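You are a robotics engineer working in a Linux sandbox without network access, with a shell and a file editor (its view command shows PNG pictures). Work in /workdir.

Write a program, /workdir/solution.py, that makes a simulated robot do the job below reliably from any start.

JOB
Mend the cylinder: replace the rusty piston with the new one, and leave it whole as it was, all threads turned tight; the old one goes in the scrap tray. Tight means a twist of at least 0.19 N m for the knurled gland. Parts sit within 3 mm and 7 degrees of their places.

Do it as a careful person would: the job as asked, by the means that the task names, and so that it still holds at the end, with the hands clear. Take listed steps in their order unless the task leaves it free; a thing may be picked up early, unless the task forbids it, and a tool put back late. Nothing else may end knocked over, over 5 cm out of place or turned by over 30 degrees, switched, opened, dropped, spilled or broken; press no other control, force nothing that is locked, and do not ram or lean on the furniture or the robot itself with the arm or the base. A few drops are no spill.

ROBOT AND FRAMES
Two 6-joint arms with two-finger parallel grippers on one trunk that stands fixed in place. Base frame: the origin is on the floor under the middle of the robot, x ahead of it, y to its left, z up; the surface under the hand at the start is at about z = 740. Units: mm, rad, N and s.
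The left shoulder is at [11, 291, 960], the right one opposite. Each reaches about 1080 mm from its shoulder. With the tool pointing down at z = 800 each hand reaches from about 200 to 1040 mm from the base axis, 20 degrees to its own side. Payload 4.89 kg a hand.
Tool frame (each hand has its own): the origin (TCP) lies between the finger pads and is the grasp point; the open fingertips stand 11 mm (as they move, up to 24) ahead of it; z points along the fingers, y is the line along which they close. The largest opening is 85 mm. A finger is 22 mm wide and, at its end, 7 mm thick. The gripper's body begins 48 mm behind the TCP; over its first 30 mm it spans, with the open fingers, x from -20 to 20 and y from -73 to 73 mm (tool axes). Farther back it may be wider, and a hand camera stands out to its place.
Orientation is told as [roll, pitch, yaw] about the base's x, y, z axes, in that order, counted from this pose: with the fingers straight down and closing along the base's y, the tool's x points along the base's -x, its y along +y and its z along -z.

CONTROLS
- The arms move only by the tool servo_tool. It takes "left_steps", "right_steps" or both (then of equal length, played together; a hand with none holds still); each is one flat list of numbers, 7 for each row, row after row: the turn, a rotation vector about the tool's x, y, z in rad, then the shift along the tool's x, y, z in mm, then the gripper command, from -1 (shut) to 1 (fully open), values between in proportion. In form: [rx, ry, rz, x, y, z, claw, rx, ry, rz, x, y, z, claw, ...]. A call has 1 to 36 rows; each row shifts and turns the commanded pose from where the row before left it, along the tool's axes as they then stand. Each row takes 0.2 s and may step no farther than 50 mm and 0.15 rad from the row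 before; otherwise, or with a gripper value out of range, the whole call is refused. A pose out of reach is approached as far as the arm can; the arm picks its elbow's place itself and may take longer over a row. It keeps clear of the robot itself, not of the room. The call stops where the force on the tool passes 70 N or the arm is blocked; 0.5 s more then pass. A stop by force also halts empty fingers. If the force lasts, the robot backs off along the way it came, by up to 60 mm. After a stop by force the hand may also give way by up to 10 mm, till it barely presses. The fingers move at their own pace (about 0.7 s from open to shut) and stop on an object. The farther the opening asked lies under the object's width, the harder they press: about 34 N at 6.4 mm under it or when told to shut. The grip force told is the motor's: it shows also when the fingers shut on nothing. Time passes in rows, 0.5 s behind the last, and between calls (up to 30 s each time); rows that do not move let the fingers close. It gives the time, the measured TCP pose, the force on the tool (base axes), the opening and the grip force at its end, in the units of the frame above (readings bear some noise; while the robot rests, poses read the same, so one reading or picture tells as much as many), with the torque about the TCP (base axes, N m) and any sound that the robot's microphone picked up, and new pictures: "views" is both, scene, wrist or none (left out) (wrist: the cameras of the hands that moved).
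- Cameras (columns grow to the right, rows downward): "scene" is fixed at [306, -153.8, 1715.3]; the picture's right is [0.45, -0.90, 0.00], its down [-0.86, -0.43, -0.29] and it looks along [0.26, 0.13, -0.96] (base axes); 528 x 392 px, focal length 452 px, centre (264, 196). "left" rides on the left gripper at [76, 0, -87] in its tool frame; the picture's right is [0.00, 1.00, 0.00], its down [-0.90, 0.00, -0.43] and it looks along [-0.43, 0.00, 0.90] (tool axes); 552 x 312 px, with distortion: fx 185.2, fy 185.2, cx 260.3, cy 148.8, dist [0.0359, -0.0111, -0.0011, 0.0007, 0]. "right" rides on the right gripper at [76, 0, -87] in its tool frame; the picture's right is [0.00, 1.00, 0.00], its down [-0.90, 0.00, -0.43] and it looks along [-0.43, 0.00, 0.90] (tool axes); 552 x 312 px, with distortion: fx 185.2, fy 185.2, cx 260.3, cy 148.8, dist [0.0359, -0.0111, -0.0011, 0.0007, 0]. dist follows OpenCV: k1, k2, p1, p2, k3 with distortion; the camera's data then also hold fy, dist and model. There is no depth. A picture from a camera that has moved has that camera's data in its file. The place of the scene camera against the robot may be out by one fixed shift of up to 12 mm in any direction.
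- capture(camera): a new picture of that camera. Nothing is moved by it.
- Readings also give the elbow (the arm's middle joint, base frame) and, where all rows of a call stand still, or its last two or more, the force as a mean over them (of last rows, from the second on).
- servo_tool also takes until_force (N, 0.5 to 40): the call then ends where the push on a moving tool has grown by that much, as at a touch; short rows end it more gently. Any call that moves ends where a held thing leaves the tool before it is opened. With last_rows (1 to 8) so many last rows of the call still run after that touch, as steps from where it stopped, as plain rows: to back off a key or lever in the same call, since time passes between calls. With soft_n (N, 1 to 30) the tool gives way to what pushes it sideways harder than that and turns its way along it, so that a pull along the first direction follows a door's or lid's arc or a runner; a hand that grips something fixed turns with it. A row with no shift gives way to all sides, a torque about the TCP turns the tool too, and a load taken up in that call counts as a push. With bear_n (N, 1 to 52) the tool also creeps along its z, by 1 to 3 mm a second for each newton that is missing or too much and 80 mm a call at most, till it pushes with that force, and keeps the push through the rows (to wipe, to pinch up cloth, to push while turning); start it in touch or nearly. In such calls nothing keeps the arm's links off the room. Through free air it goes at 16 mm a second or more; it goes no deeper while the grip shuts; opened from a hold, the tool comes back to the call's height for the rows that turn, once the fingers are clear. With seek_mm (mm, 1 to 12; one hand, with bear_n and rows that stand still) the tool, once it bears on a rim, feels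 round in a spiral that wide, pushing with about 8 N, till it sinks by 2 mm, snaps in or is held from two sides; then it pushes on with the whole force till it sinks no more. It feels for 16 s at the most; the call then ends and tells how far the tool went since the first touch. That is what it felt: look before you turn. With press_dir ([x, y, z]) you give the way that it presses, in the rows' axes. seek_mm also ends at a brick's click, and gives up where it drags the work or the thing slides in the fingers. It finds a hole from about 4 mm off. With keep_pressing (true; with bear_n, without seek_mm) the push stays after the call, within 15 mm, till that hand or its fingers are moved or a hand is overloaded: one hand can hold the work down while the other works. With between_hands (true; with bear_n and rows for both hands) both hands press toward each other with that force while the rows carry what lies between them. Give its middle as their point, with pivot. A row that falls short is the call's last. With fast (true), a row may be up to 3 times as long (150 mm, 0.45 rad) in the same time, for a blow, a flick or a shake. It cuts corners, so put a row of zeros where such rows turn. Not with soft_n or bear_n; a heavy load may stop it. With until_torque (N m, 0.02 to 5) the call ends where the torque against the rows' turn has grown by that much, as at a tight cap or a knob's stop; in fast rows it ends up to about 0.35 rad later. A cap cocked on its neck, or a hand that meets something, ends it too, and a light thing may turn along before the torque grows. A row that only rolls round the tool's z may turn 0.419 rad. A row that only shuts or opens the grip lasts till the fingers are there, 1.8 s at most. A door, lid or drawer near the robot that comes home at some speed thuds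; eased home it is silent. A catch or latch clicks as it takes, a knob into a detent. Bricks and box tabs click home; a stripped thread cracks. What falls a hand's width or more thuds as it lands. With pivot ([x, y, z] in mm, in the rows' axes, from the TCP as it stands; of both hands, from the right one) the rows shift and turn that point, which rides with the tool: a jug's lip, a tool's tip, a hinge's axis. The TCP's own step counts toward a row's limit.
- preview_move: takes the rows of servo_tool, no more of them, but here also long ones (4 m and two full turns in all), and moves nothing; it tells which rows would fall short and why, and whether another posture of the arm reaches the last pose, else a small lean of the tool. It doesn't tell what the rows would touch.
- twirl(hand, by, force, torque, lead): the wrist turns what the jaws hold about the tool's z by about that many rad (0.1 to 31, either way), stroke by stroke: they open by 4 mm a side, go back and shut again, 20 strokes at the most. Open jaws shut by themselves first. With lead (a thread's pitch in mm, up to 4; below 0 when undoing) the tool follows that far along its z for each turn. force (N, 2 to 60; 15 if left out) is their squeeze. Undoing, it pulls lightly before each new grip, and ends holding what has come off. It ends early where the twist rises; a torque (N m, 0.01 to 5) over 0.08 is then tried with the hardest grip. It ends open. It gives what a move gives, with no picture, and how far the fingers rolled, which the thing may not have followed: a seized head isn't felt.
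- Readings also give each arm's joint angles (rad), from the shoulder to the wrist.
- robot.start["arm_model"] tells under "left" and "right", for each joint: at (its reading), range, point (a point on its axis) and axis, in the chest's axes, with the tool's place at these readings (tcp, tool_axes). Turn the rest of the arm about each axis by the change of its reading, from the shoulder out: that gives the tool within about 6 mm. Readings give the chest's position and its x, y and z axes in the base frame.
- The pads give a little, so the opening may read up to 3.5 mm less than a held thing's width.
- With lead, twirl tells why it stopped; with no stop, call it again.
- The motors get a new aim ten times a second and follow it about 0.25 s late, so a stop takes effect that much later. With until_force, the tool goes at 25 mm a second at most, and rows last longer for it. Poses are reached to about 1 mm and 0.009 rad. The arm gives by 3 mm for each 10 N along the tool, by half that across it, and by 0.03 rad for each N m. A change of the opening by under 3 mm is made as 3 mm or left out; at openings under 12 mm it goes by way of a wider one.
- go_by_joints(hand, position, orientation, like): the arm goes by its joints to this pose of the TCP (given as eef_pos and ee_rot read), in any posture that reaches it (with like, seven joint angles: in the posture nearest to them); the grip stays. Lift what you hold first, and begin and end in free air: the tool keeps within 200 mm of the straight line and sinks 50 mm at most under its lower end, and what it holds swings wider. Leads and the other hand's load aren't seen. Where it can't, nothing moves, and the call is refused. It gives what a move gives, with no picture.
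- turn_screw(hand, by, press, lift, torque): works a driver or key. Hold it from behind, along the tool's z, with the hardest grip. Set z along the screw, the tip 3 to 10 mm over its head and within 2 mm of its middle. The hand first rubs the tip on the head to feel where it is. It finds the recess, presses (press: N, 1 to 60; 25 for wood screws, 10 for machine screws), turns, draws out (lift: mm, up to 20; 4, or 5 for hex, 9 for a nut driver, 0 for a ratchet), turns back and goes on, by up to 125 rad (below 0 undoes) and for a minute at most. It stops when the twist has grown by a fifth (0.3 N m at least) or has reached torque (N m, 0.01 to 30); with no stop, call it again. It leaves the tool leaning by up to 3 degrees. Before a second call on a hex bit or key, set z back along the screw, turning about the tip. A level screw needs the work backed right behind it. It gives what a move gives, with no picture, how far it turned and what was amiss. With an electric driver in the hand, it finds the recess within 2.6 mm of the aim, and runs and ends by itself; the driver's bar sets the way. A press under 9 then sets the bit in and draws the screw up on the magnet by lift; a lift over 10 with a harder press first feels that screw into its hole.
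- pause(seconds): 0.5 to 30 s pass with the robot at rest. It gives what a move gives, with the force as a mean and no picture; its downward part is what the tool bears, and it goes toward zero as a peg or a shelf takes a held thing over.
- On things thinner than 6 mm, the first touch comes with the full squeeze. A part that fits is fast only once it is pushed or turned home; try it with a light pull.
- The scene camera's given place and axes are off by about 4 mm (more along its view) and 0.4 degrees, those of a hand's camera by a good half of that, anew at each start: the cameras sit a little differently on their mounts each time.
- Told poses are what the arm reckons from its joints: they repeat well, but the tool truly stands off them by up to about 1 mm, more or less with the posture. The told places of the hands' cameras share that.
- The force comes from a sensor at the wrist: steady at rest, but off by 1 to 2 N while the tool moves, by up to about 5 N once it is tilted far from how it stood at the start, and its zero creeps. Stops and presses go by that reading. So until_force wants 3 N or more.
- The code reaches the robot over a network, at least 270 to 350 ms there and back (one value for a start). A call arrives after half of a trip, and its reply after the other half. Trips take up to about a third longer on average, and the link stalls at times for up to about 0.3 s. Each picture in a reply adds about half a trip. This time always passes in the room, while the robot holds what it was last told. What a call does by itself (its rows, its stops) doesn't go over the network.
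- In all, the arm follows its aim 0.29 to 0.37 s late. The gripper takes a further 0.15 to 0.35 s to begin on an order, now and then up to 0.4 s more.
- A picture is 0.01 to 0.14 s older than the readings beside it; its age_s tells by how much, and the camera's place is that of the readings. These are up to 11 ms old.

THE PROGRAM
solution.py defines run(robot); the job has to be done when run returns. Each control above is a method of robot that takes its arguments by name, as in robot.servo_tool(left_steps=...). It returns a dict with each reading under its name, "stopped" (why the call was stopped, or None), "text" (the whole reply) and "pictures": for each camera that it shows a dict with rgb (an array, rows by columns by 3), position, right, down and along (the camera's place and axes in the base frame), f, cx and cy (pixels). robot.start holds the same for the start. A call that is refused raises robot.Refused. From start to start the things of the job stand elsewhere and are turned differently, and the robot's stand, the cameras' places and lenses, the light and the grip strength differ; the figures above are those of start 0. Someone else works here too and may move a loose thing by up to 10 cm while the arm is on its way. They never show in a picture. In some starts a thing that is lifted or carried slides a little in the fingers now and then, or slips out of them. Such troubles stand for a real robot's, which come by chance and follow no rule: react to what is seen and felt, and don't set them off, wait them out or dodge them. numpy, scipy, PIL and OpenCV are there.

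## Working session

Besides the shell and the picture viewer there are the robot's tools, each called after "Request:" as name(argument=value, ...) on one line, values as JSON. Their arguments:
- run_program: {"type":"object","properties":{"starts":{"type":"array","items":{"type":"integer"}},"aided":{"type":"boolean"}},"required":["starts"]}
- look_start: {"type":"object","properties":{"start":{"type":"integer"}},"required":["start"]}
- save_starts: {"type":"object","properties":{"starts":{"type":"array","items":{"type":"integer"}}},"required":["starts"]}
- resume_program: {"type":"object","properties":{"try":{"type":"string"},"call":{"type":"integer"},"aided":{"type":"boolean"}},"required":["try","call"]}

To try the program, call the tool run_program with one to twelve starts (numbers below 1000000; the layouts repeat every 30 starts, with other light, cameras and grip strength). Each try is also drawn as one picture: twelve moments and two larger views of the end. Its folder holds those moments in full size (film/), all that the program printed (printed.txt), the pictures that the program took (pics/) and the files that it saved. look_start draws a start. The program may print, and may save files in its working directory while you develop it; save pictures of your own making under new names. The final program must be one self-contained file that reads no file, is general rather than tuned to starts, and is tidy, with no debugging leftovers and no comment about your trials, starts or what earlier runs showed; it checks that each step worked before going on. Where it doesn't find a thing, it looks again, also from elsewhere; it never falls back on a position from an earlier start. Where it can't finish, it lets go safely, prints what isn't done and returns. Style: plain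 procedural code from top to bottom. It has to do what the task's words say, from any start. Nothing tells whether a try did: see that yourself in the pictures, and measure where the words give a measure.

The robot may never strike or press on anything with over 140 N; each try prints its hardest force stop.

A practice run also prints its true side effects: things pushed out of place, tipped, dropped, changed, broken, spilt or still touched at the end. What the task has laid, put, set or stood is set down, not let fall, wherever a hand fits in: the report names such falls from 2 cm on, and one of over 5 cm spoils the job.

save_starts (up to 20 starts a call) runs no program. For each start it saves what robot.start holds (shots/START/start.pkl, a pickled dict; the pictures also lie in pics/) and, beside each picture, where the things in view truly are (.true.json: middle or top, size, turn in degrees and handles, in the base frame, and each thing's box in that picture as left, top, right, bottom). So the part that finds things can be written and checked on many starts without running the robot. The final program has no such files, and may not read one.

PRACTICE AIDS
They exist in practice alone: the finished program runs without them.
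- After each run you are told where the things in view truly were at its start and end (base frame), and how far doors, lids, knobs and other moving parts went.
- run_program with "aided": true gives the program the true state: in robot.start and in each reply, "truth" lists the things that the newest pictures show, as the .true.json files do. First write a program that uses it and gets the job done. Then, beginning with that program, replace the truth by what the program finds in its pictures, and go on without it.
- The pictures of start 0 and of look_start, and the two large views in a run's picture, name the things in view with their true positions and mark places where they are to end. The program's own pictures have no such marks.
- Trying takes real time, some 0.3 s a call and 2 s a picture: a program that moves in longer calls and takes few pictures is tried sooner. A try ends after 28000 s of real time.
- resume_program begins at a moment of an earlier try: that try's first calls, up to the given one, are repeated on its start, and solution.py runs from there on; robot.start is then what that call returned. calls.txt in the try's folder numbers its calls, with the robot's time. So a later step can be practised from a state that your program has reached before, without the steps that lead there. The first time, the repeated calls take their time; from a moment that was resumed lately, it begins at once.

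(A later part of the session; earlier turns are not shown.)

Request:
run_program(starts=[3,4,5,6,7,8], aided=true)

```text
start 3: the program ran to its end; ended at 417 s after 260 calls; force stops 0; side effects: none; picture: runs/012_start3/film.png
truly, at the start (base frame, mm): cylinder barrel middle [625.0, -78.0, 784.0], turned -68.0 degrees; new piston middle [504.0, -118.0, 803.0], turned -92.0 degrees; thread guard middle [625.0, -78.0, 881.0], turned -68.0 degrees; knurled gland middle [625.0, -78.0, 832.0], turned -68.0 degrees; rusty piston middle [625.0, -78.0, 825.0], turned -68.0 degrees; scrap tray top [588.0, 114.0, 744.0], turned 71.0 degrees; thick lobed hub middle [581.0, -495.0, 756.0], turned -90.0 degrees; scrap tray middle [588.0, 114.0, 755.0], turned -109.0 degrees; thin lobed hub middle [710.0, -495.0, 756.0], turned -55.0 degrees; leaflet middle [877.0, -104.0, 873.0], turned -90.0 degrees
truly, at the end (base frame, mm): cylinder barrel middle [627.0, -77.0, 784.0], turned -105.0 degrees; new piston middle [627.0, -77.0, 825.0], turned 14.0 degrees; thread guard middle [627.0, -77.0, 881.0], turned -70.0 degrees; knurled gland middle [627.0, -77.0, 832.0], turned 37.0 degrees; rusty piston middle [589.0, 114.0, 807.0], turned -66.0 degrees; scrap tray top [588.0, 114.0, 744.0], turned 71.0 degrees; scrap tray middle [588.0, 114.0, 755.0], turned -109.0 degrees; leaflet middle [877.0, -104.0, 873.0], turned -90.0 degrees; brown box inner wall middle [425.0, 598.0, 741.0], turned to 0.0 degrees (shut 90.0, open 0.0); brown box wall top middle [425.0, 625.0, 741.0], turned to -0.0 degrees (shut 90.0, open 0.0); brown box front wall middle [425.0, 653.0, 741.0], turned to -0.0 degrees (shut 90.0, open 0.0); brown box right front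 ear middle [531.0, 651.0, 741.0], turned to -0.0 degrees (shut 90.0, open 0.0); brown box left front ear middle [319.0, 651.0, 741.0], turned to -0.0 degrees (shut 90.0, open 0.0); collar middle [614.0, 665.0, 748.0], turned -90.0 degrees
truly, parts that move: brown box inner wall turns from 90 (shut) to 0 (open) degrees: 0 at the start, 0 to 0 on the way, 0 at the end; brown box wall top turns from 90 (shut) to 0 (open) degrees: -0 at the start, -0 to -0 on the way, -0 at the end; brown box front wall turns from 90 (shut) to 0 (open) degrees: -0 at the start, -0 to -0 on the way, -0 at the end; brown box right front ear turns from 90 (shut) to 0 (open) degrees: -0 at the start, -0 to -0 on the way, -0 at the end; brown box left front ear turns from 90 (shut) to 0 (open) degrees: -0 at the start, -0 to -0 on the way, -0 at the end

start 4: the program crashed; ended at 207 s after 114 calls; force stops 0; side effects: none; picture: runs/012_start4/film.png
truly, at the start (base frame, mm): cylinder barrel middle [570.0, -69.0, 784.0], turned -169.0 degrees; new piston middle [468.0, -164.0, 803.0], turned -84.0 degrees; thread guard middle [570.0, -69.0, 881.0], turned -169.0 degrees; knurled gland middle [570.0, -69.0, 832.0], turned -169.0 degrees; rusty piston middle [570.0, -69.0, 825.0], turned -169.0 degrees; scrap tray top [584.0, 211.0, 744.0], turned 66.0 degrees; scrap tray middle [584.0, 211.0, 755.0], turned -114.0 degrees; thick lobed hub middle [531.0, -445.0, 756.0], turned -90.0 degrees; leaflet middle [827.0, -1.0, 873.0], turned -97.0 degrees; thin lobed hub middle [661.0, -444.0, 756.0], turned -55.0 degrees
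truly, at the end (base frame, mm): cylinder barrel middle [571.0, -69.0, 784.0], turned -169.0 degrees; new piston middle [469.0, -164.0, 803.0], turned -77.0 degrees; stop sleeve middle [620.0, -181.0, 770.0], turned -169.0 degrees; thread guard middle [461.0, -21.0, 751.0], turned -168.0 degrees; knurled gland middle [591.0, 49.0, 755.0], turned -19.0 degrees; rusty piston middle [620.0, -181.0, 803.0], turned -169.0 degrees; scrap tray top [584.0, 211.0, 744.0], turned 66.0 degrees; thick lobed hub middle [531.0, -445.0, 756.0], turned -90.0 degrees; thin lobed hub middle [661.0, -444.0, 756.0], turned -55.0 degrees; leaflet middle [827.0, -1.0, 873.0], turned -97.0 degrees; brown box inner wall middle [375.0, 648.0, 741.0], turned to 0.0 degrees (shut 90.0, open 0.0); brown box wall top middle [375.0, 675.0, 741.0], turned to -0.0 degrees (shut 90.0, open 0.0); brown box right front ear middle [480.0, 701.0, 741.0], turned to -0.0 degrees (shut 90.0, open 0.0); brown box front wall middle [375.0, 703.0, 741.0], turned to -0.0 degrees (shut 90.0, open 0.0); scrap tray middle [584.0, 211.0, 755.0], turned -114.0 degrees; collar middle [564.0, 715.0, 748.0], turned -90.0 degrees
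truly, parts that move: brown box inner wall turns from 90 (shut) to 0 (open) degrees: 0 at the start, 0 to 0 on the way, 0 at the end; brown box wall top turns from 90 (shut) to 0 (open) degrees: -0 at the start, -0 to -0 on the way, -0 at the end; brown box right front ear turns from 90 (shut) to 0 (open) degrees: -0 at the start, -0 to -0 on the way, -0 at the end; brown box front wall turns from 90 (shut) to 0 (open) degrees: -0 at the start, -0 to -0 on the way, -0 at the end
Traceback (most recent call last):
  File "solution.py", line 170, in run
    try: job(robot)
         ~~~^^^^^^^
  File "solution.py", line 146, in job
    carry(robot,h,xy('cylinder barrel')+[60,0,0],990); insert(robot,h,Z(0),945,873,45,9); mv(robot,h,xy('cylinder barrel')+Z(930)); snap(robot,h,'rod')
    ~~~~~^^^^^^^^^^^^^^^^^^^^^^^^^^^^^^^^^^^^^^^^^^^^
  File "solution.py", line 100, in carry
    mv(robot,h,[q[0],q[1],z],step=15); snap(robot,h,'lifted')
    ~~^^^^^^^^^^^^^^^^^^^^^^^^^^^^^^^
  File "solution.py", line 73, in mv
    raise Drop()
<run_path>.Drop

During handling of the above exception, another exception occurred:

Traceback (most recent call last):
  File "solution.py", line 172, in run
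    note(robot.pause(seconds=2)); snap(robot,'right','dropped',True); print({k:(v['centre'],v['tilt']) for k,v in K.items() if k!='held' and 'hub' not in k})
                                                                                            ~^^^^^^^^
KeyError: 'tilt'

start 5: the program ran to its end; ended at 418 s after 251 calls; force stops 0; side effects: none; picture: runs/012_start5/film.png
truly, at the start (base frame, mm): cylinder barrel middle [553.0, -176.0, 784.0], turned -126.0 degrees; new piston middle [572.0, -30.0, 803.0], turned 130.0 degrees; thread guard middle [553.0, -176.0, 881.0], turned -126.0 degrees; knurled gland middle [553.0, -176.0, 832.0], turned -126.0 degrees; rusty piston middle [553.0, -176.0, 825.0], turned -126.0 degrees; scrap tray top [644.0, 81.0, 744.0], turned 100.0 degrees; thick lobed hub middle [581.0, -445.0, 756.0], turned -90.0 degrees; thin lobed hub middle [710.0, -445.0, 756.0], turned -55.0 degrees; flex disc middle [745.0, -575.0, 746.0], turned -90.0 degrees; scrap tray middle [644.0, 81.0, 755.0], turned -80.0 degrees; spacer bush middle [555.0, -715.0, 748.0], turned -90.0 degrees; flange screw middle [688.0, -707.0, 763.0], turned -90.0 degrees; spacer bush middle [610.0, -715.0, 748.0], turned -90.0 degrees
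truly, at the end (base frame, mm): cylinder barrel middle [551.0, -176.0, 784.0], turned -125.0 degrees; new piston middle [552.0, -176.0, 825.0], turned 178.0 degrees; thread guard middle [551.0, -176.0, 881.0], turned -127.0 degrees; knurled gland middle [551.0, -176.0, 832.0], turned 29.0 degrees; rusty piston middle [644.0, 81.0, 807.0], turned -125.0 degrees; scrap tray top [644.0, 81.0, 744.0], turned 100.0 degrees; scrap tray middle [644.0, 81.0, 755.0], turned -80.0 degrees; leaflet middle [898.0, -109.0, 873.0], turned -83.0 degrees; brown box inner wall middle [425.0, 648.0, 741.0], turned to 0.0 degrees (shut 90.0, open 0.0); brown box wall top middle [425.0, 675.0, 741.0], turned to -0.0 degrees (shut 90.0, open 0.0); brown box front wall middle [425.0, 703.0, 741.0], turned to -0.0 degrees (shut 90.0, open 0.0); brown box right front ear middle [531.0, 701.0, 741.0], turned to -0.0 degrees (shut 90.0, open 0.0); brown box left front ear middle [319.0, 701.0, 741.0], turned to -0.0 degrees (shut 90.0, open 0.0)
truly, parts that move: brown box inner wall turns from 90 (shut) to 0 (open) degrees: 0 at the start, 0 to 0 on the way, 0 at the end; brown box wall top turns from 90 (shut) to 0 (open) degrees: -0 at the start, -0 to -0 on the way, -0 at the end; brown box front wall turns from 90 (shut) to 0 (open) degrees: -0 at the start, -0 to -0 on the way, -0 at the end; brown box right front ear turns from 90 (shut) to 0 (open) degrees: -0 at the start, -0 to -0 on the way, -0 at the end; brown box left front ear turns from 90 (shut) to 0 (open) degrees: -0 at the start, -0 to -0 on the way, -0 at the end

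start 6: the program crashed; ended at 168 s after 92 calls; force stops 0; side effects: none; picture: runs/012_start6/film.png
truly, at the start (base frame, mm): cylinder barrel middle [609.0, -180.0, 784.0], turned -55.0 degrees; new piston middle [501.0, -71.0, 803.0], turned 144.0 degrees; thread guard middle [609.0, -180.0, 881.0], turned -55.0 degrees; knurled gland middle [609.0, -180.0, 832.0], turned -55.0 degrees; rusty piston middle [609.0, -180.0, 825.0], turned -55.0 degrees; scrap tray top [665.0, 176.0, 744.0], turned 66.0 degrees; thin lobed hub middle [710.0, -445.0, 756.0], turned -55.0 degrees; thick lobed hub middle [581.0, -445.0, 756.0], turned -90.0 degrees; flex disc middle [745.0, -575.0, 746.0], turned -90.0 degrees; leaflet middle [929.0, -630.0, 873.0], turned -90.0 degrees; scrap tray middle [665.0, 176.0, 755.0], turned -114.0 degrees; flange screw middle [688.0, -707.0, 763.0], turned -90.0 degrees; flange screw middle [736.0, -707.0, 763.0], turned -90.0 degrees; spacer bush middle [610.0, -715.0, 748.0], turned -90.0 degrees; flange screw middle [688.0, -755.0, 763.0], turned -90.0 degrees; flange screw middle [736.0, -755.0, 763.0], turned -90.0 degrees
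truly, at the end (base frame, mm): cylinder barrel middle [609.0, -180.0, 784.0], turned -54.0 degrees; new piston middle [501.0, -71.0, 803.0], turned 144.0 degrees; stop sleeve middle [609.0, -181.0, 792.0], turned -59.0 degrees; thread guard middle [611.0, -300.0, 751.0], turned -55.0 degrees; knurled gland middle [491.0, -200.0, 755.0], turned 97.0 degrees; rusty piston middle [609.0, -180.0, 825.0], turned -59.0 degrees; scrap tray top [665.0, 176.0, 744.0], turned 66.0 degrees; thick lobed hub middle [581.0, -445.0, 756.0], turned -90.0 degrees; thin lobed hub middle [710.0, -445.0, 756.0], turned -55.0 degrees; brown box inner wall middle [425.0, 648.0, 741.0], turned to 0.0 degrees (shut 90.0, open 0.0); leaflet middle [908.0, 64.0, 873.0], turned -94.0 degrees; brown box wall top middle [425.0, 675.0, 741.0], turned to -0.0 degrees (shut 90.0, open 0.0); scrap tray middle [665.0, 176.0, 755.0], turned -114.0 degrees; brown box front wall middle [425.0, 703.0, 741.0], turned to -0.0 degrees (shut 90.0, open 0.0); brown box right front ear middle [531.0, 701.0, 741.0], turned to -0.0 degrees (shut 90.0, open 0.0); brown box left front ear middle [319.0, 701.0, 741.0], turned to -0.0 degrees (shut 90.0, open 0.0)
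truly, parts that move: brown box inner wall turns from 90 (shut) to 0 (open) degrees: 0 at the start, 0 to 0 on the way, 0 at the end; brown box wall top turns from 90 (shut) to 0 (open) degrees: -0 at the start, -0 to -0 on the way, -0 at the end; brown box front wall turns from 90 (shut) to 0 (open) degrees: -0 at the start, -0 to -0 on the way, -0 at the end; brown box right front ear turns from 90 (shut) to 0 (open) degrees: -0 at the start, -0 to -0 on the way, -0 at the end; brown box left front ear turns from 90 (shut) to 0 (open) degrees: -0 at the start, -0 to -0 on the way, -0 at the end
Traceback (most recent call last):
  File "solution.py", line 170, in run
    try: job(robot)
         ~~~^^^^^^^
  File "solution.py", line 143, in job
    carry(robot,h,taken[2],990); down(robot,h,taken[2],851,45); mv(robot,h,taken[2]+Z(930))
    ~~~~~^^^^^^^^^^^^^^^^^^^^^^
  File "solution.py", line 100, in carry
    mv(robot,h,[q[0],q[1],z],step=15); snap(robot,h,'lifted')
    ~~^^^^^^^^^^^^^^^^^^^^^^^^^^^^^^^
  File "solution.py", line 73, in mv
    raise Drop()
<run_path>.Drop

During handling of the above exception, another exception occurred:

Traceback (most recent call last):
  File "solution.py", line 172, in run
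    note(robot.pause(seconds=2)); snap(robot,'right','dropped',True); print({k:(v['centre'],v['tilt']) for k,v in K.items() if k!='held' and 'hub' not in k})
                                                                                            ~^^^^^^^^
KeyError: 'tilt'

start 7: the program ran to its end; ended at 424 s after 251 calls; force stops 0; side effects: none; picture: runs/012_start7/film.png
truly, at the start (base frame, mm): cylinder barrel middle [614.0, -163.0, 784.0], turned -61.0 degrees; new piston middle [522.0, -146.0, 803.0], turned 115.0 degrees; thread guard middle [614.0, -163.0, 881.0], turned -61.0 degrees; knurled gland middle [614.0, -163.0, 832.0], turned -61.0 degrees; rusty piston middle [614.0, -163.0, 825.0], turned -61.0 degrees; scrap tray top [477.0, 65.0, 744.0], turned 71.0 degrees; thick lobed hub middle [531.0, -445.0, 756.0], turned -90.0 degrees; thin lobed hub middle [660.0, -445.0, 756.0], turned -55.0 degrees; scrap tray middle [477.0, 65.0, 755.0], turned -109.0 degrees; flex disc middle [695.0, -575.0, 746.0], turned -90.0 degrees; flange screw middle [638.0, -707.0, 763.0], turned -90.0 degrees; flange screw middle [686.0, -707.0, 763.0], turned -90.0 degrees; leaflet middle [879.0, -630.0, 873.0], turned -90.0 degrees; spacer bush middle [560.0, -715.0, 748.0], turned -90.0 degrees; spacer bush middle [505.0, -715.0, 748.0], turned -90.0 degrees; flange screw middle [638.0, -755.0, 763.0], turned -90.0 degrees
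truly, at the end (base frame, mm): cylinder barrel middle [613.0, -161.0, 784.0], turned -49.0 degrees; new piston middle [614.0, -162.0, 825.0], turned 170.0 degrees; thread guard middle [614.0, -161.0, 881.0], turned -61.0 degrees; knurled gland middle [613.0, -161.0, 832.0], turned 89.0 degrees; rusty piston middle [477.0, 65.0, 807.0], turned -49.0 degrees; scrap tray top [477.0, 65.0, 744.0], turned 71.0 degrees; scrap tray middle [477.0, 65.0, 755.0], turned -109.0 degrees; leaflet middle [850.0, 3.0, 873.0], turned -84.0 degrees; brown box inner wall middle [375.0, 648.0, 741.0], turned to 0.0 degrees (shut 90.0, open 0.0); brown box wall top middle [375.0, 675.0, 741.0], turned to -0.0 degrees (shut 90.0, open 0.0); brown box right front ear middle [481.0, 701.0, 741.0], turned to -0.0 degrees (shut 90.0, open 0.0); brown box front wall middle [375.0, 703.0, 741.0], turned to -0.0 degrees (shut 90.0, open 0.0); collar middle [564.0, 715.0, 748.0], turned -90.0 degrees
truly, parts that move: brown box inner wall turns from 90 (shut) to 0 (open) degrees: 0 at the start, 0 to 0 on the way, 0 at the end; brown box wall top turns from 90 (shut) to 0 (open) degrees: -0 at the start, -0 to -0 on the way, -0 at the end; brown box right front ear turns from 90 (shut) to 0 (open) degrees: -0 at the start, -0 to -0 on the way, -0 at the end; brown box front wall turns from 90 (shut) to 0 (open) degrees: -0 at the start, -0 to -0 on the way, -0 at the end

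start 8: the program crashed; ended at 427 s after 246 calls; force stops 0; side effects: none; picture: runs/012_start8/film.png
truly, at the start (base frame, mm): cylinder barrel middle [462.0, 99.0, 784.0], turned -131.0 degrees; new piston middle [553.0, -107.0, 803.0], turned -55.0 degrees; thread guard middle [462.0, 99.0, 881.0], turned -131.0 degrees; knurled gland middle [462.0, 99.0, 832.0], turned -131.0 degrees; rusty piston middle [462.0, 99.0, 825.0], turned -131.0 degrees; scrap tray top [636.0, 94.0, 744.0], turned 5.0 degrees; scrap tray middle [636.0, 94.0, 755.0], turned -175.0 degrees; leaflet middle [864.0, 7.0, 873.0], turned -92.0 degrees; thick lobed hub middle [531.0, -345.0, 756.0], turned -90.0 degrees
truly, at the end (base frame, mm): cylinder barrel middle [463.0, 100.0, 784.0], turned -134.0 degrees; new piston middle [463.0, 100.0, 825.0], turned -10.0 degrees; thread guard middle [463.0, 100.0, 881.0], turned -132.0 degrees; knurled gland middle [463.0, 100.0, 832.0], turned 14.0 degrees; rusty piston middle [624.0, -130.0, 803.0], turned -113.0 degrees; scrap tray top [636.0, 94.0, 744.0], turned 5.0 degrees; leaflet middle [864.0, 7.0, 873.0], turned -92.0 degrees; scrap tray middle [636.0, 94.0, 755.0], turned -175.0 degrees; thin lobed hub middle [660.0, -345.0, 756.0], turned -55.0 degrees; thick lobed hub middle [531.0, -345.0, 756.0], turned -90.0 degrees; brown box inner wall middle [375.0, 748.0, 741.0], turned to 0.0 degrees (shut 90.0, open 0.0)
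truly, parts that move: brown box inner wall turns from 90 (shut) to 0 (open) degrees: 0 at the start, 0 to 0 on the way, 0 at the end
Traceback (most recent call last):
  File "solution.py", line 170, in run
    try: job(robot)
         ~~~^^^^^^^
  File "solution.py", line 167, in job
    t=xy('scrap tray'); carry(robot,h,t,900 if False else 1015); down(robot,h,t,855,45); mv(robot,h,t+Z(960)); snap(robot,h,'end',True)
                        ~~~~~^^^^^^^^^^^^^^^^^^^^^^^^^^^^^^^^^^
  File "solution.py", line 101, in carry
    mv(robot,h,p+Z(z),R,step=30); snap(robot,h,'carried')
    ~~^^^^^^^^^^^^^^^^^^^^^^^^^^
  File "solution.py", line 73, in mv
    raise Drop()
<run_path>.Drop

During handling of the above exception, another exception occurred:

Traceback (most recent call last):
  File "solution.py", line 172, in run
    note(robot.pause(seconds=2)); snap(robot,'right','dropped',True); print({k:(v['centre'],v['tilt']) for k,v in K.items() if k!='held' and 'hub' not in k})
                                                                                            ~^^^^^^^^
KeyError: 'tilt'
```

```bash
cd /workdir; ls; ls dev runs; echo ------; cat dev/lib1.py; echo ------; cat dev/e9.py
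```

```text
dev
m0.png
m1.png
m2.png
pics
runs
shots
solution.py
start0
tmp1.py
v0.png
dev:
e1.py
e2.py
e3.py
e4.py
e5.py
e6.py
e7.py
e8.py
e9.py
lib0.py
lib1.py
mont.py

runs:
003_start0
004_start0
005_start0
006_start0
007_start0
008_start0
009_start0
010_start0
011_start1
011_start2
012_start3
012_start4
012_start5
012_start6
012_start7
012_start8
------
import numpy as np, pickle
from scipy.spatial.transform import Rotation as Rot
R0=np.diag([-1.,1,-1])
def rpy(r=0,p=0,y=0): return Rot.from_euler('xyz',[r,p,y]).as_matrix()@R0
S={}; C={}
def note(r):
    S.update({k:v for k,v in r.items() if k!='pictures'}); return r
def pose(h): return np.array(S[h+'_eef_pos'],float), rpy(*S[h+'_ee_rot'])
G={'left':1.,'right':1.}
def claw(w): return float(np.clip(w/42.5-1,-1,1))
def sync(h,hard=False):
    p,R=pose(h); F=np.array(S[h+'_wrist_force'])
    if np.linalg.norm(F)>4: p=p-F*np.array([.2,.2,.45])
    if hard or h not in C: C[h]=(p,R); return
    pc,Rc=C[h]
    C[h]=(p+np.clip(pc-p,-.7,.7), Rot.from_rotvec(np.clip(Rot.from_matrix(Rc@R.T).as_rotvec(),-.006,.006)).as_matrix()@R)
def rows(p0,Ra,p1,Rb,g,step=45,turn=0.14,n=None):
    rv=Rot.from_matrix(Ra.T@Rb).as_rotvec()
    n=n or max(1,int(np.ceil(max(np.linalg.norm(p1-p0)/step,np.linalg.norm(rv)/turn))))
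    out=[];R=Ra
    for i in range(n):
        out.append(list(rv/n)+list(R.T@(p1-p0)/n)+[g]); R=R@Rot.from_rotvec(rv/n).as_matrix()
    return out
def servo(robot,h,rs,views='none',**k):
    r=None
    if h not in C: sync(h)
    for i in range(0,len(rs),36):
        last=i+36>=len(rs)
        r=note(robot.servo_tool(**{h+'_steps':[float(x) for row in rs[i:i+36] for x in row]},views=views if last else 'none',**k))
        p,R=C[h]
        for row in rs[i:i+36]:
            p=p+R@np.array(row[3:6]); R=R@Rot.from_rotvec(row[:3]).as_matrix()
        C[h]=(p,R); sync(h)
        if r['stopped']: break
    return r
def show(tag,h,r):
    print(tag,'t',r['clock'],'p',r[h+'_eef_pos'],'rot',r[h+'_ee_rot'],'F',r[h+'_wrist_force'],'Tz',r[h+'_torque'][2],'op',r[h+'_opening'],'stop',(r['stopped'] or '')[:18])
def move(robot,h,p=None,R=None,g=None,step=45,views='none',tag=None,still=0,**k):
    if h not in C: sync(h)
    p0,Ra=C[h]
    if g is not None: G[h]=g
    p=p0 if p is None else np.array(p,float); R=Ra if R is None else R
    r=servo(robot,h,rows(p0,Ra,p,R,G[h],step)+[[0]*6+[G[h]]]*still,views,**k)
    if tag: show(tag,h,r)
    return r
def grip(robot,h,w,views='none'):
    G[h]=claw(w); r=servo(robot,h,[[0]*6+[G[h]]],views); show('grip %g'%w,h,r); return r
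def tp(robot,*names):
    r=robot.capture(camera='scene'); r2=robot.capture(camera='right'); d={t['name']:t for t in r['truth']+r2['truth']}
    print('      ',[(n[:9],t['centre'],t['yaw'],t['tilt']) for n,t in d.items() if any(k in n for k in names)])
------
np.set_printoptions(suppress=True)
K={}; LOG=[]
def ori(yaw,tilt=0): return Rot.from_euler('z',yaw).as_matrix()@rpy(0,-tilt,0)
def snap(robot,h,tag,scene=False):
    for cam in [h]+(['scene'] if scene else []):
        r=robot.capture(camera=cam)
        for t in r['truth']:
            if 'centre' in t:
                o=K.get(t['name'])
                if o and t['name'] not in('leaflet','stop sleeve') and np.linalg.norm(np.subtract(o['centre'],t['centre']))>8 and t['name']!=K.get('held'): print('   CHANGED',t['name'],o['centre'],t['centre'],t['tilt'])
                if t['name']=='leaflet' and t['centre'][1]<-350: continue
                K[t['name']]=t
        LOG.append(dict(tag=tag,cam=cam,pic=r['pictures'][cam],truth=r['truth'],pose=pose(h),opening=S[h+'_opening'],known={k:v for k,v in K.items()}))
    if K.get('held'):
        t=K[K['held']]; p,R=pose(h); print('   inhand',tag,K['held'],np.round(R.T@(np.array(t['centre'])-p),1),'tilt',t['tilt'],'op',S[h+'_opening'])
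def xy(n): return np.array(K[n]['centre'][:2]+[0.])
def Z(z): return np.array([0,0,z])
class Drop(Exception): pass
def mv(robot,h,p,R=None,**k):
    r=move(robot,h,p,R,**k)
    if r['stopped'] and 'until_force' not in k or r['stopped'] and 'changed by as much' not in r['stopped']:
        print('STOPPED',r['clock'],r['stopped'],r[h+'_eef_pos'],r[h+'_opening']); print([l for l in r['text'].split('\n') if not l.startswith(('left','right','chest','clock'))])
        raise Drop()
    if not r['stopped'] and np.linalg.norm(pose(h)[0]-p)>4: print('SHORT',p,pose(h)[0])
    return r
def spot(taken):
    best=None; c=xy('cylinder barrel'); t=K['scrap tray']; a=np.radians(t['yaw'])
    for x in range(380,700,10):
        for y in range(-330,150,10):
            p=np.array([x,y,0.]); d=p-xy('scrap tray'); u=abs(d[0]*np.cos(a)+d[1]*np.sin(a))-50; v=abs(-d[0]*np.sin(a)+d[1]*np.cos(a))-85
            if np.hypot(max(u,0),max(v,0))<75 or x>max(c[0],620): continue
            if min(np.linalg.norm(p-q) for q in [c,xy('new piston')]+taken)<120: continue
            if y<K.get('thick lobed hub',{'centre':[0,-400]})['centre'][1]+130: continue
            s=np.linalg.norm(p-c)
            if best is None or s<best[0]: best=(s,p)
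    return best[1]
def pick(robot,h,name,hover,z,w,R=None,off=Z(0),squeeze=0):
    R=ori(0) if R is None else R
    for i in range(3):
        p=xy(name); q=pose(h)[0]
        mv(robot,h,[q[0],q[1],max(q[2],930)])
        mv(robot,h,p+off+Z(max(hover,930)),R,g=claw(w)); snap(robot,h,'over '+name)
        if np.linalg.norm(p-xy(name))<3: break
    if hover<925: mv(robot,h,p+off+Z(hover),R); snap(robot,h,'hover '+name)
    p=xy(name)
    mv(robot,h,p+off+Z(z),R,step=15); snap(robot,h,'at '+name)
    G[h]=claw(squeeze); servo(robot,h,[[0]*6+[G[h]]]); K['held']=name; snap(robot,h,'gripped '+name)
def carry(robot,h,p,z,R=None):
    q=C[h][0]
    mv(robot,h,[q[0],q[1],z],step=15); snap(robot,h,'lifted')
    mv(robot,h,p+Z(z),R,step=30); snap(robot,h,'carried')
def down(robot,h,p,z,w,f=4):
    if C[h][0][2]>z+14: mv(robot,h,p+Z(z+12),step=20); snap(robot,h,'low')
    r=mv(robot,h,p+Z(z-8),step=2,until_force=f); print('   down',K['held'],round(r[h+'_eef_pos'][2]-z,1),r['clock'])
    G[h]=claw(w); servo(robot,h,[[0]*6+[G[h]]]); n=K['held']; snap(robot,h,'released '+n); K['held']=None
def insert(robot,h,off,ztop,zend,w,f):
    p=xy('cylinder barrel')+off
    mv(robot,h,p+Z(ztop)); snap(robot,h,'entry')
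    r=mv(robot,h,p+Z(ztop-18),step=2,until_force=f)
    if r['stopped']: print('MISSED',r[h+'_eef_pos'],ztop); raise Drop()
    down(robot,h,p,zend,w)
def roll(robot,h,a,**k):
    n=int(np.ceil(abs(a)/0.3)); return servo(robot,h,[[0]*6+[G[h]]]*(3 if k else 0)+[[0,0,a/n,0,0,0,G[h]]]*n,**k)
def job(robot):
    h='right'; note(robot.start)
    for t in robot.start['truth']:
        if 'centre' in t: K[t['name']]=t
    mv(robot,'left',[450,520,1120],ori(0))
    mv(robot,h,[560,-80,1060],ori(0)); snap(robot,h,'survey',True)
    c=xy('cylinder barrel')
    mv(robot,h,c+Z(1000),ori(0)); snap(robot,h,'cal')
    c=xy('cylinder barrel')
    mv(robot,h,c+[70,0,930],ori(0)); snap(robot,h,'cal')
    for y in (-1.0,0.57,2.14,2.9,1.4,0):
        mv(robot,h,c+Z(920),ori(y)); snap(robot,h,'cal')
    taken=[]
    for i in range(3): taken.append(spot(taken))
    print('spots',taken)
    pick(robot,h,'thread guard',925,897,45,squeeze=13)
    carry(robot,h,taken[0],930); down(robot,h,taken[0],767,40); mv(robot,h,taken[0]+Z(930))
    pick(robot,h,'knurled gland',925,845,75); c=xy('cylinder barrel')
    show('pre',h,roll(robot,h,-0.7,bear_n=10))
    if True:
        pass
    if False:
        mv(robot,h,c+Z(845),ori(0.7)); mv(robot,h,c+Z(851),step=2); r=servo(robot,h,[[0]*6+[-1]]*5); print('weight',r[h+'_mean force']); mv(robot,h,c+Z(845),step=2)
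    for i in range(4):
        grip(robot,h,66); mv(robot,h,c+Z(845+i*1.3),ori(0.4)); roll(robot,h,2.6); grip(robot,h,0)
        show('un',h,roll(robot,h,-5.2,bear_n=5))
    grip(robot,h,66); roll(robot,h,3); mv(robot,h,c+Z(848),ori(0)); snap(robot,h,'loose'); grip(robot,h,0); snap(robot,h,'gripped knurled gland')
    carry(robot,h,taken[1],925); down(robot,h,taken[1],767.5,75); mv(robot,h,taken[1]+Z(930))
    pick(robot,h,'rusty piston',925,873,45)
    carry(robot,h,taken[2],990); down(robot,h,taken[2],851,45); mv(robot,h,taken[2]+Z(930))
    mv(robot,h,xy('cylinder barrel')+[70,0,930]); snap(robot,h,'plate',True)
    pick(robot,h,'new piston',900,851,45)
    carry(robot,h,xy('cylinder barrel')+[60,0,0],990); insert(robot,h,Z(0),945,873,45,9); mv(robot,h,xy('cylinder barrel')+Z(930)); snap(robot,h,'rod')
    mv(robot,h,xy('rusty piston')+Z(930)); snap(robot,h,'over rusty')
    d=xy('rusty piston')-xy('cylinder barrel'); a=np.arctan2(d[1],d[0]); yaw=(a+np.pi/2+np.pi/2)%np.pi-np.pi/2+0.0
    off=-5*np.array([np.cos(yaw),np.sin(yaw),0])
    pick(robot,h,'stop sleeve',900,790,50,ori(yaw,np.pi/6),off)
    carry(robot,h,xy('cylinder barrel')+off,935); insert(robot,h,off,923,851,45,4); mv(robot,h,xy('cylinder barrel')+off+Z(930)); snap(robot,h,'sleeve in')
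    mv(robot,h,xy('cylinder barrel')+[70,0,930],ori(0)); snap(robot,h,'plate')
    pick(robot,h,'knurled gland',820,767.5,80)
    carry(robot,h,xy('cylinder barrel')+[50,0,0],925); insert(robot,h,Z(0),911,848,66,5); c=xy('cylinder barrel')
    for i in range(6):
        mv(robot,h,c+Z(max(845,848-i*1.3)),ori(0.4)); roll(robot,h,-2.4); grip(robot,h,0)
        r=roll(robot,h,4.7 if i<3 else 3.6,bear_n=6,until_torque=0.12); show('on',h,r)
        if r['stopped'] or i==3: break
        grip(robot,h,66); roll(robot,h,-2.3)
    for j in range(20):
        r=servo(robot,h,[[0,0,0.1,0,0,0,-1]]+[[0]*6+[-1]]*2,bear_n=9); print(r[h+'_torque'][2],r[h+'_eef_pos'][2],end='; ')
        if r[h+'_torque'][2]>0.33: break
    grip(robot,h,70); y=S[h+'_ee_rot'][2]; roll(robot,h,y); mv(robot,h,c+Z(930),ori(0)); snap(robot,h,'tight')
    pick(robot,h,'thread guard',810,767,45,squeeze=13)
    carry(robot,h,xy('cylinder barrel')+[40,0,0],930); insert(robot,h,Z(0),919,897,40,5); mv(robot,h,xy('cylinder barrel')+Z(930)); snap(robot,h,'whole')
    pick(robot,h,'rusty piston',900,851,45)
    t=xy('scrap tray'); carry(robot,h,t,900 if False else 1015); down(robot,h,t,855,45); mv(robot,h,t+Z(960)); snap(robot,h,'end',True)
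def run(robot):
    import sys; sys.stdout=open('log.txt','w',buffering=1)
    try: job(robot)
    except Drop:
        note(robot.pause(seconds=2)); snap(robot,'right','dropped',True); print({k:(v['centre'],v['tilt']) for k,v in K.items() if k!='held' and 'hub' not in k})
        p=pose('right')[0]; move(robot,'right',[p[0],p[1],980],ori(0),g=1); snap(robot,'right','dropped2',True)
    finally: pickle.dump(LOG,open('log.pkl','wb'))
```

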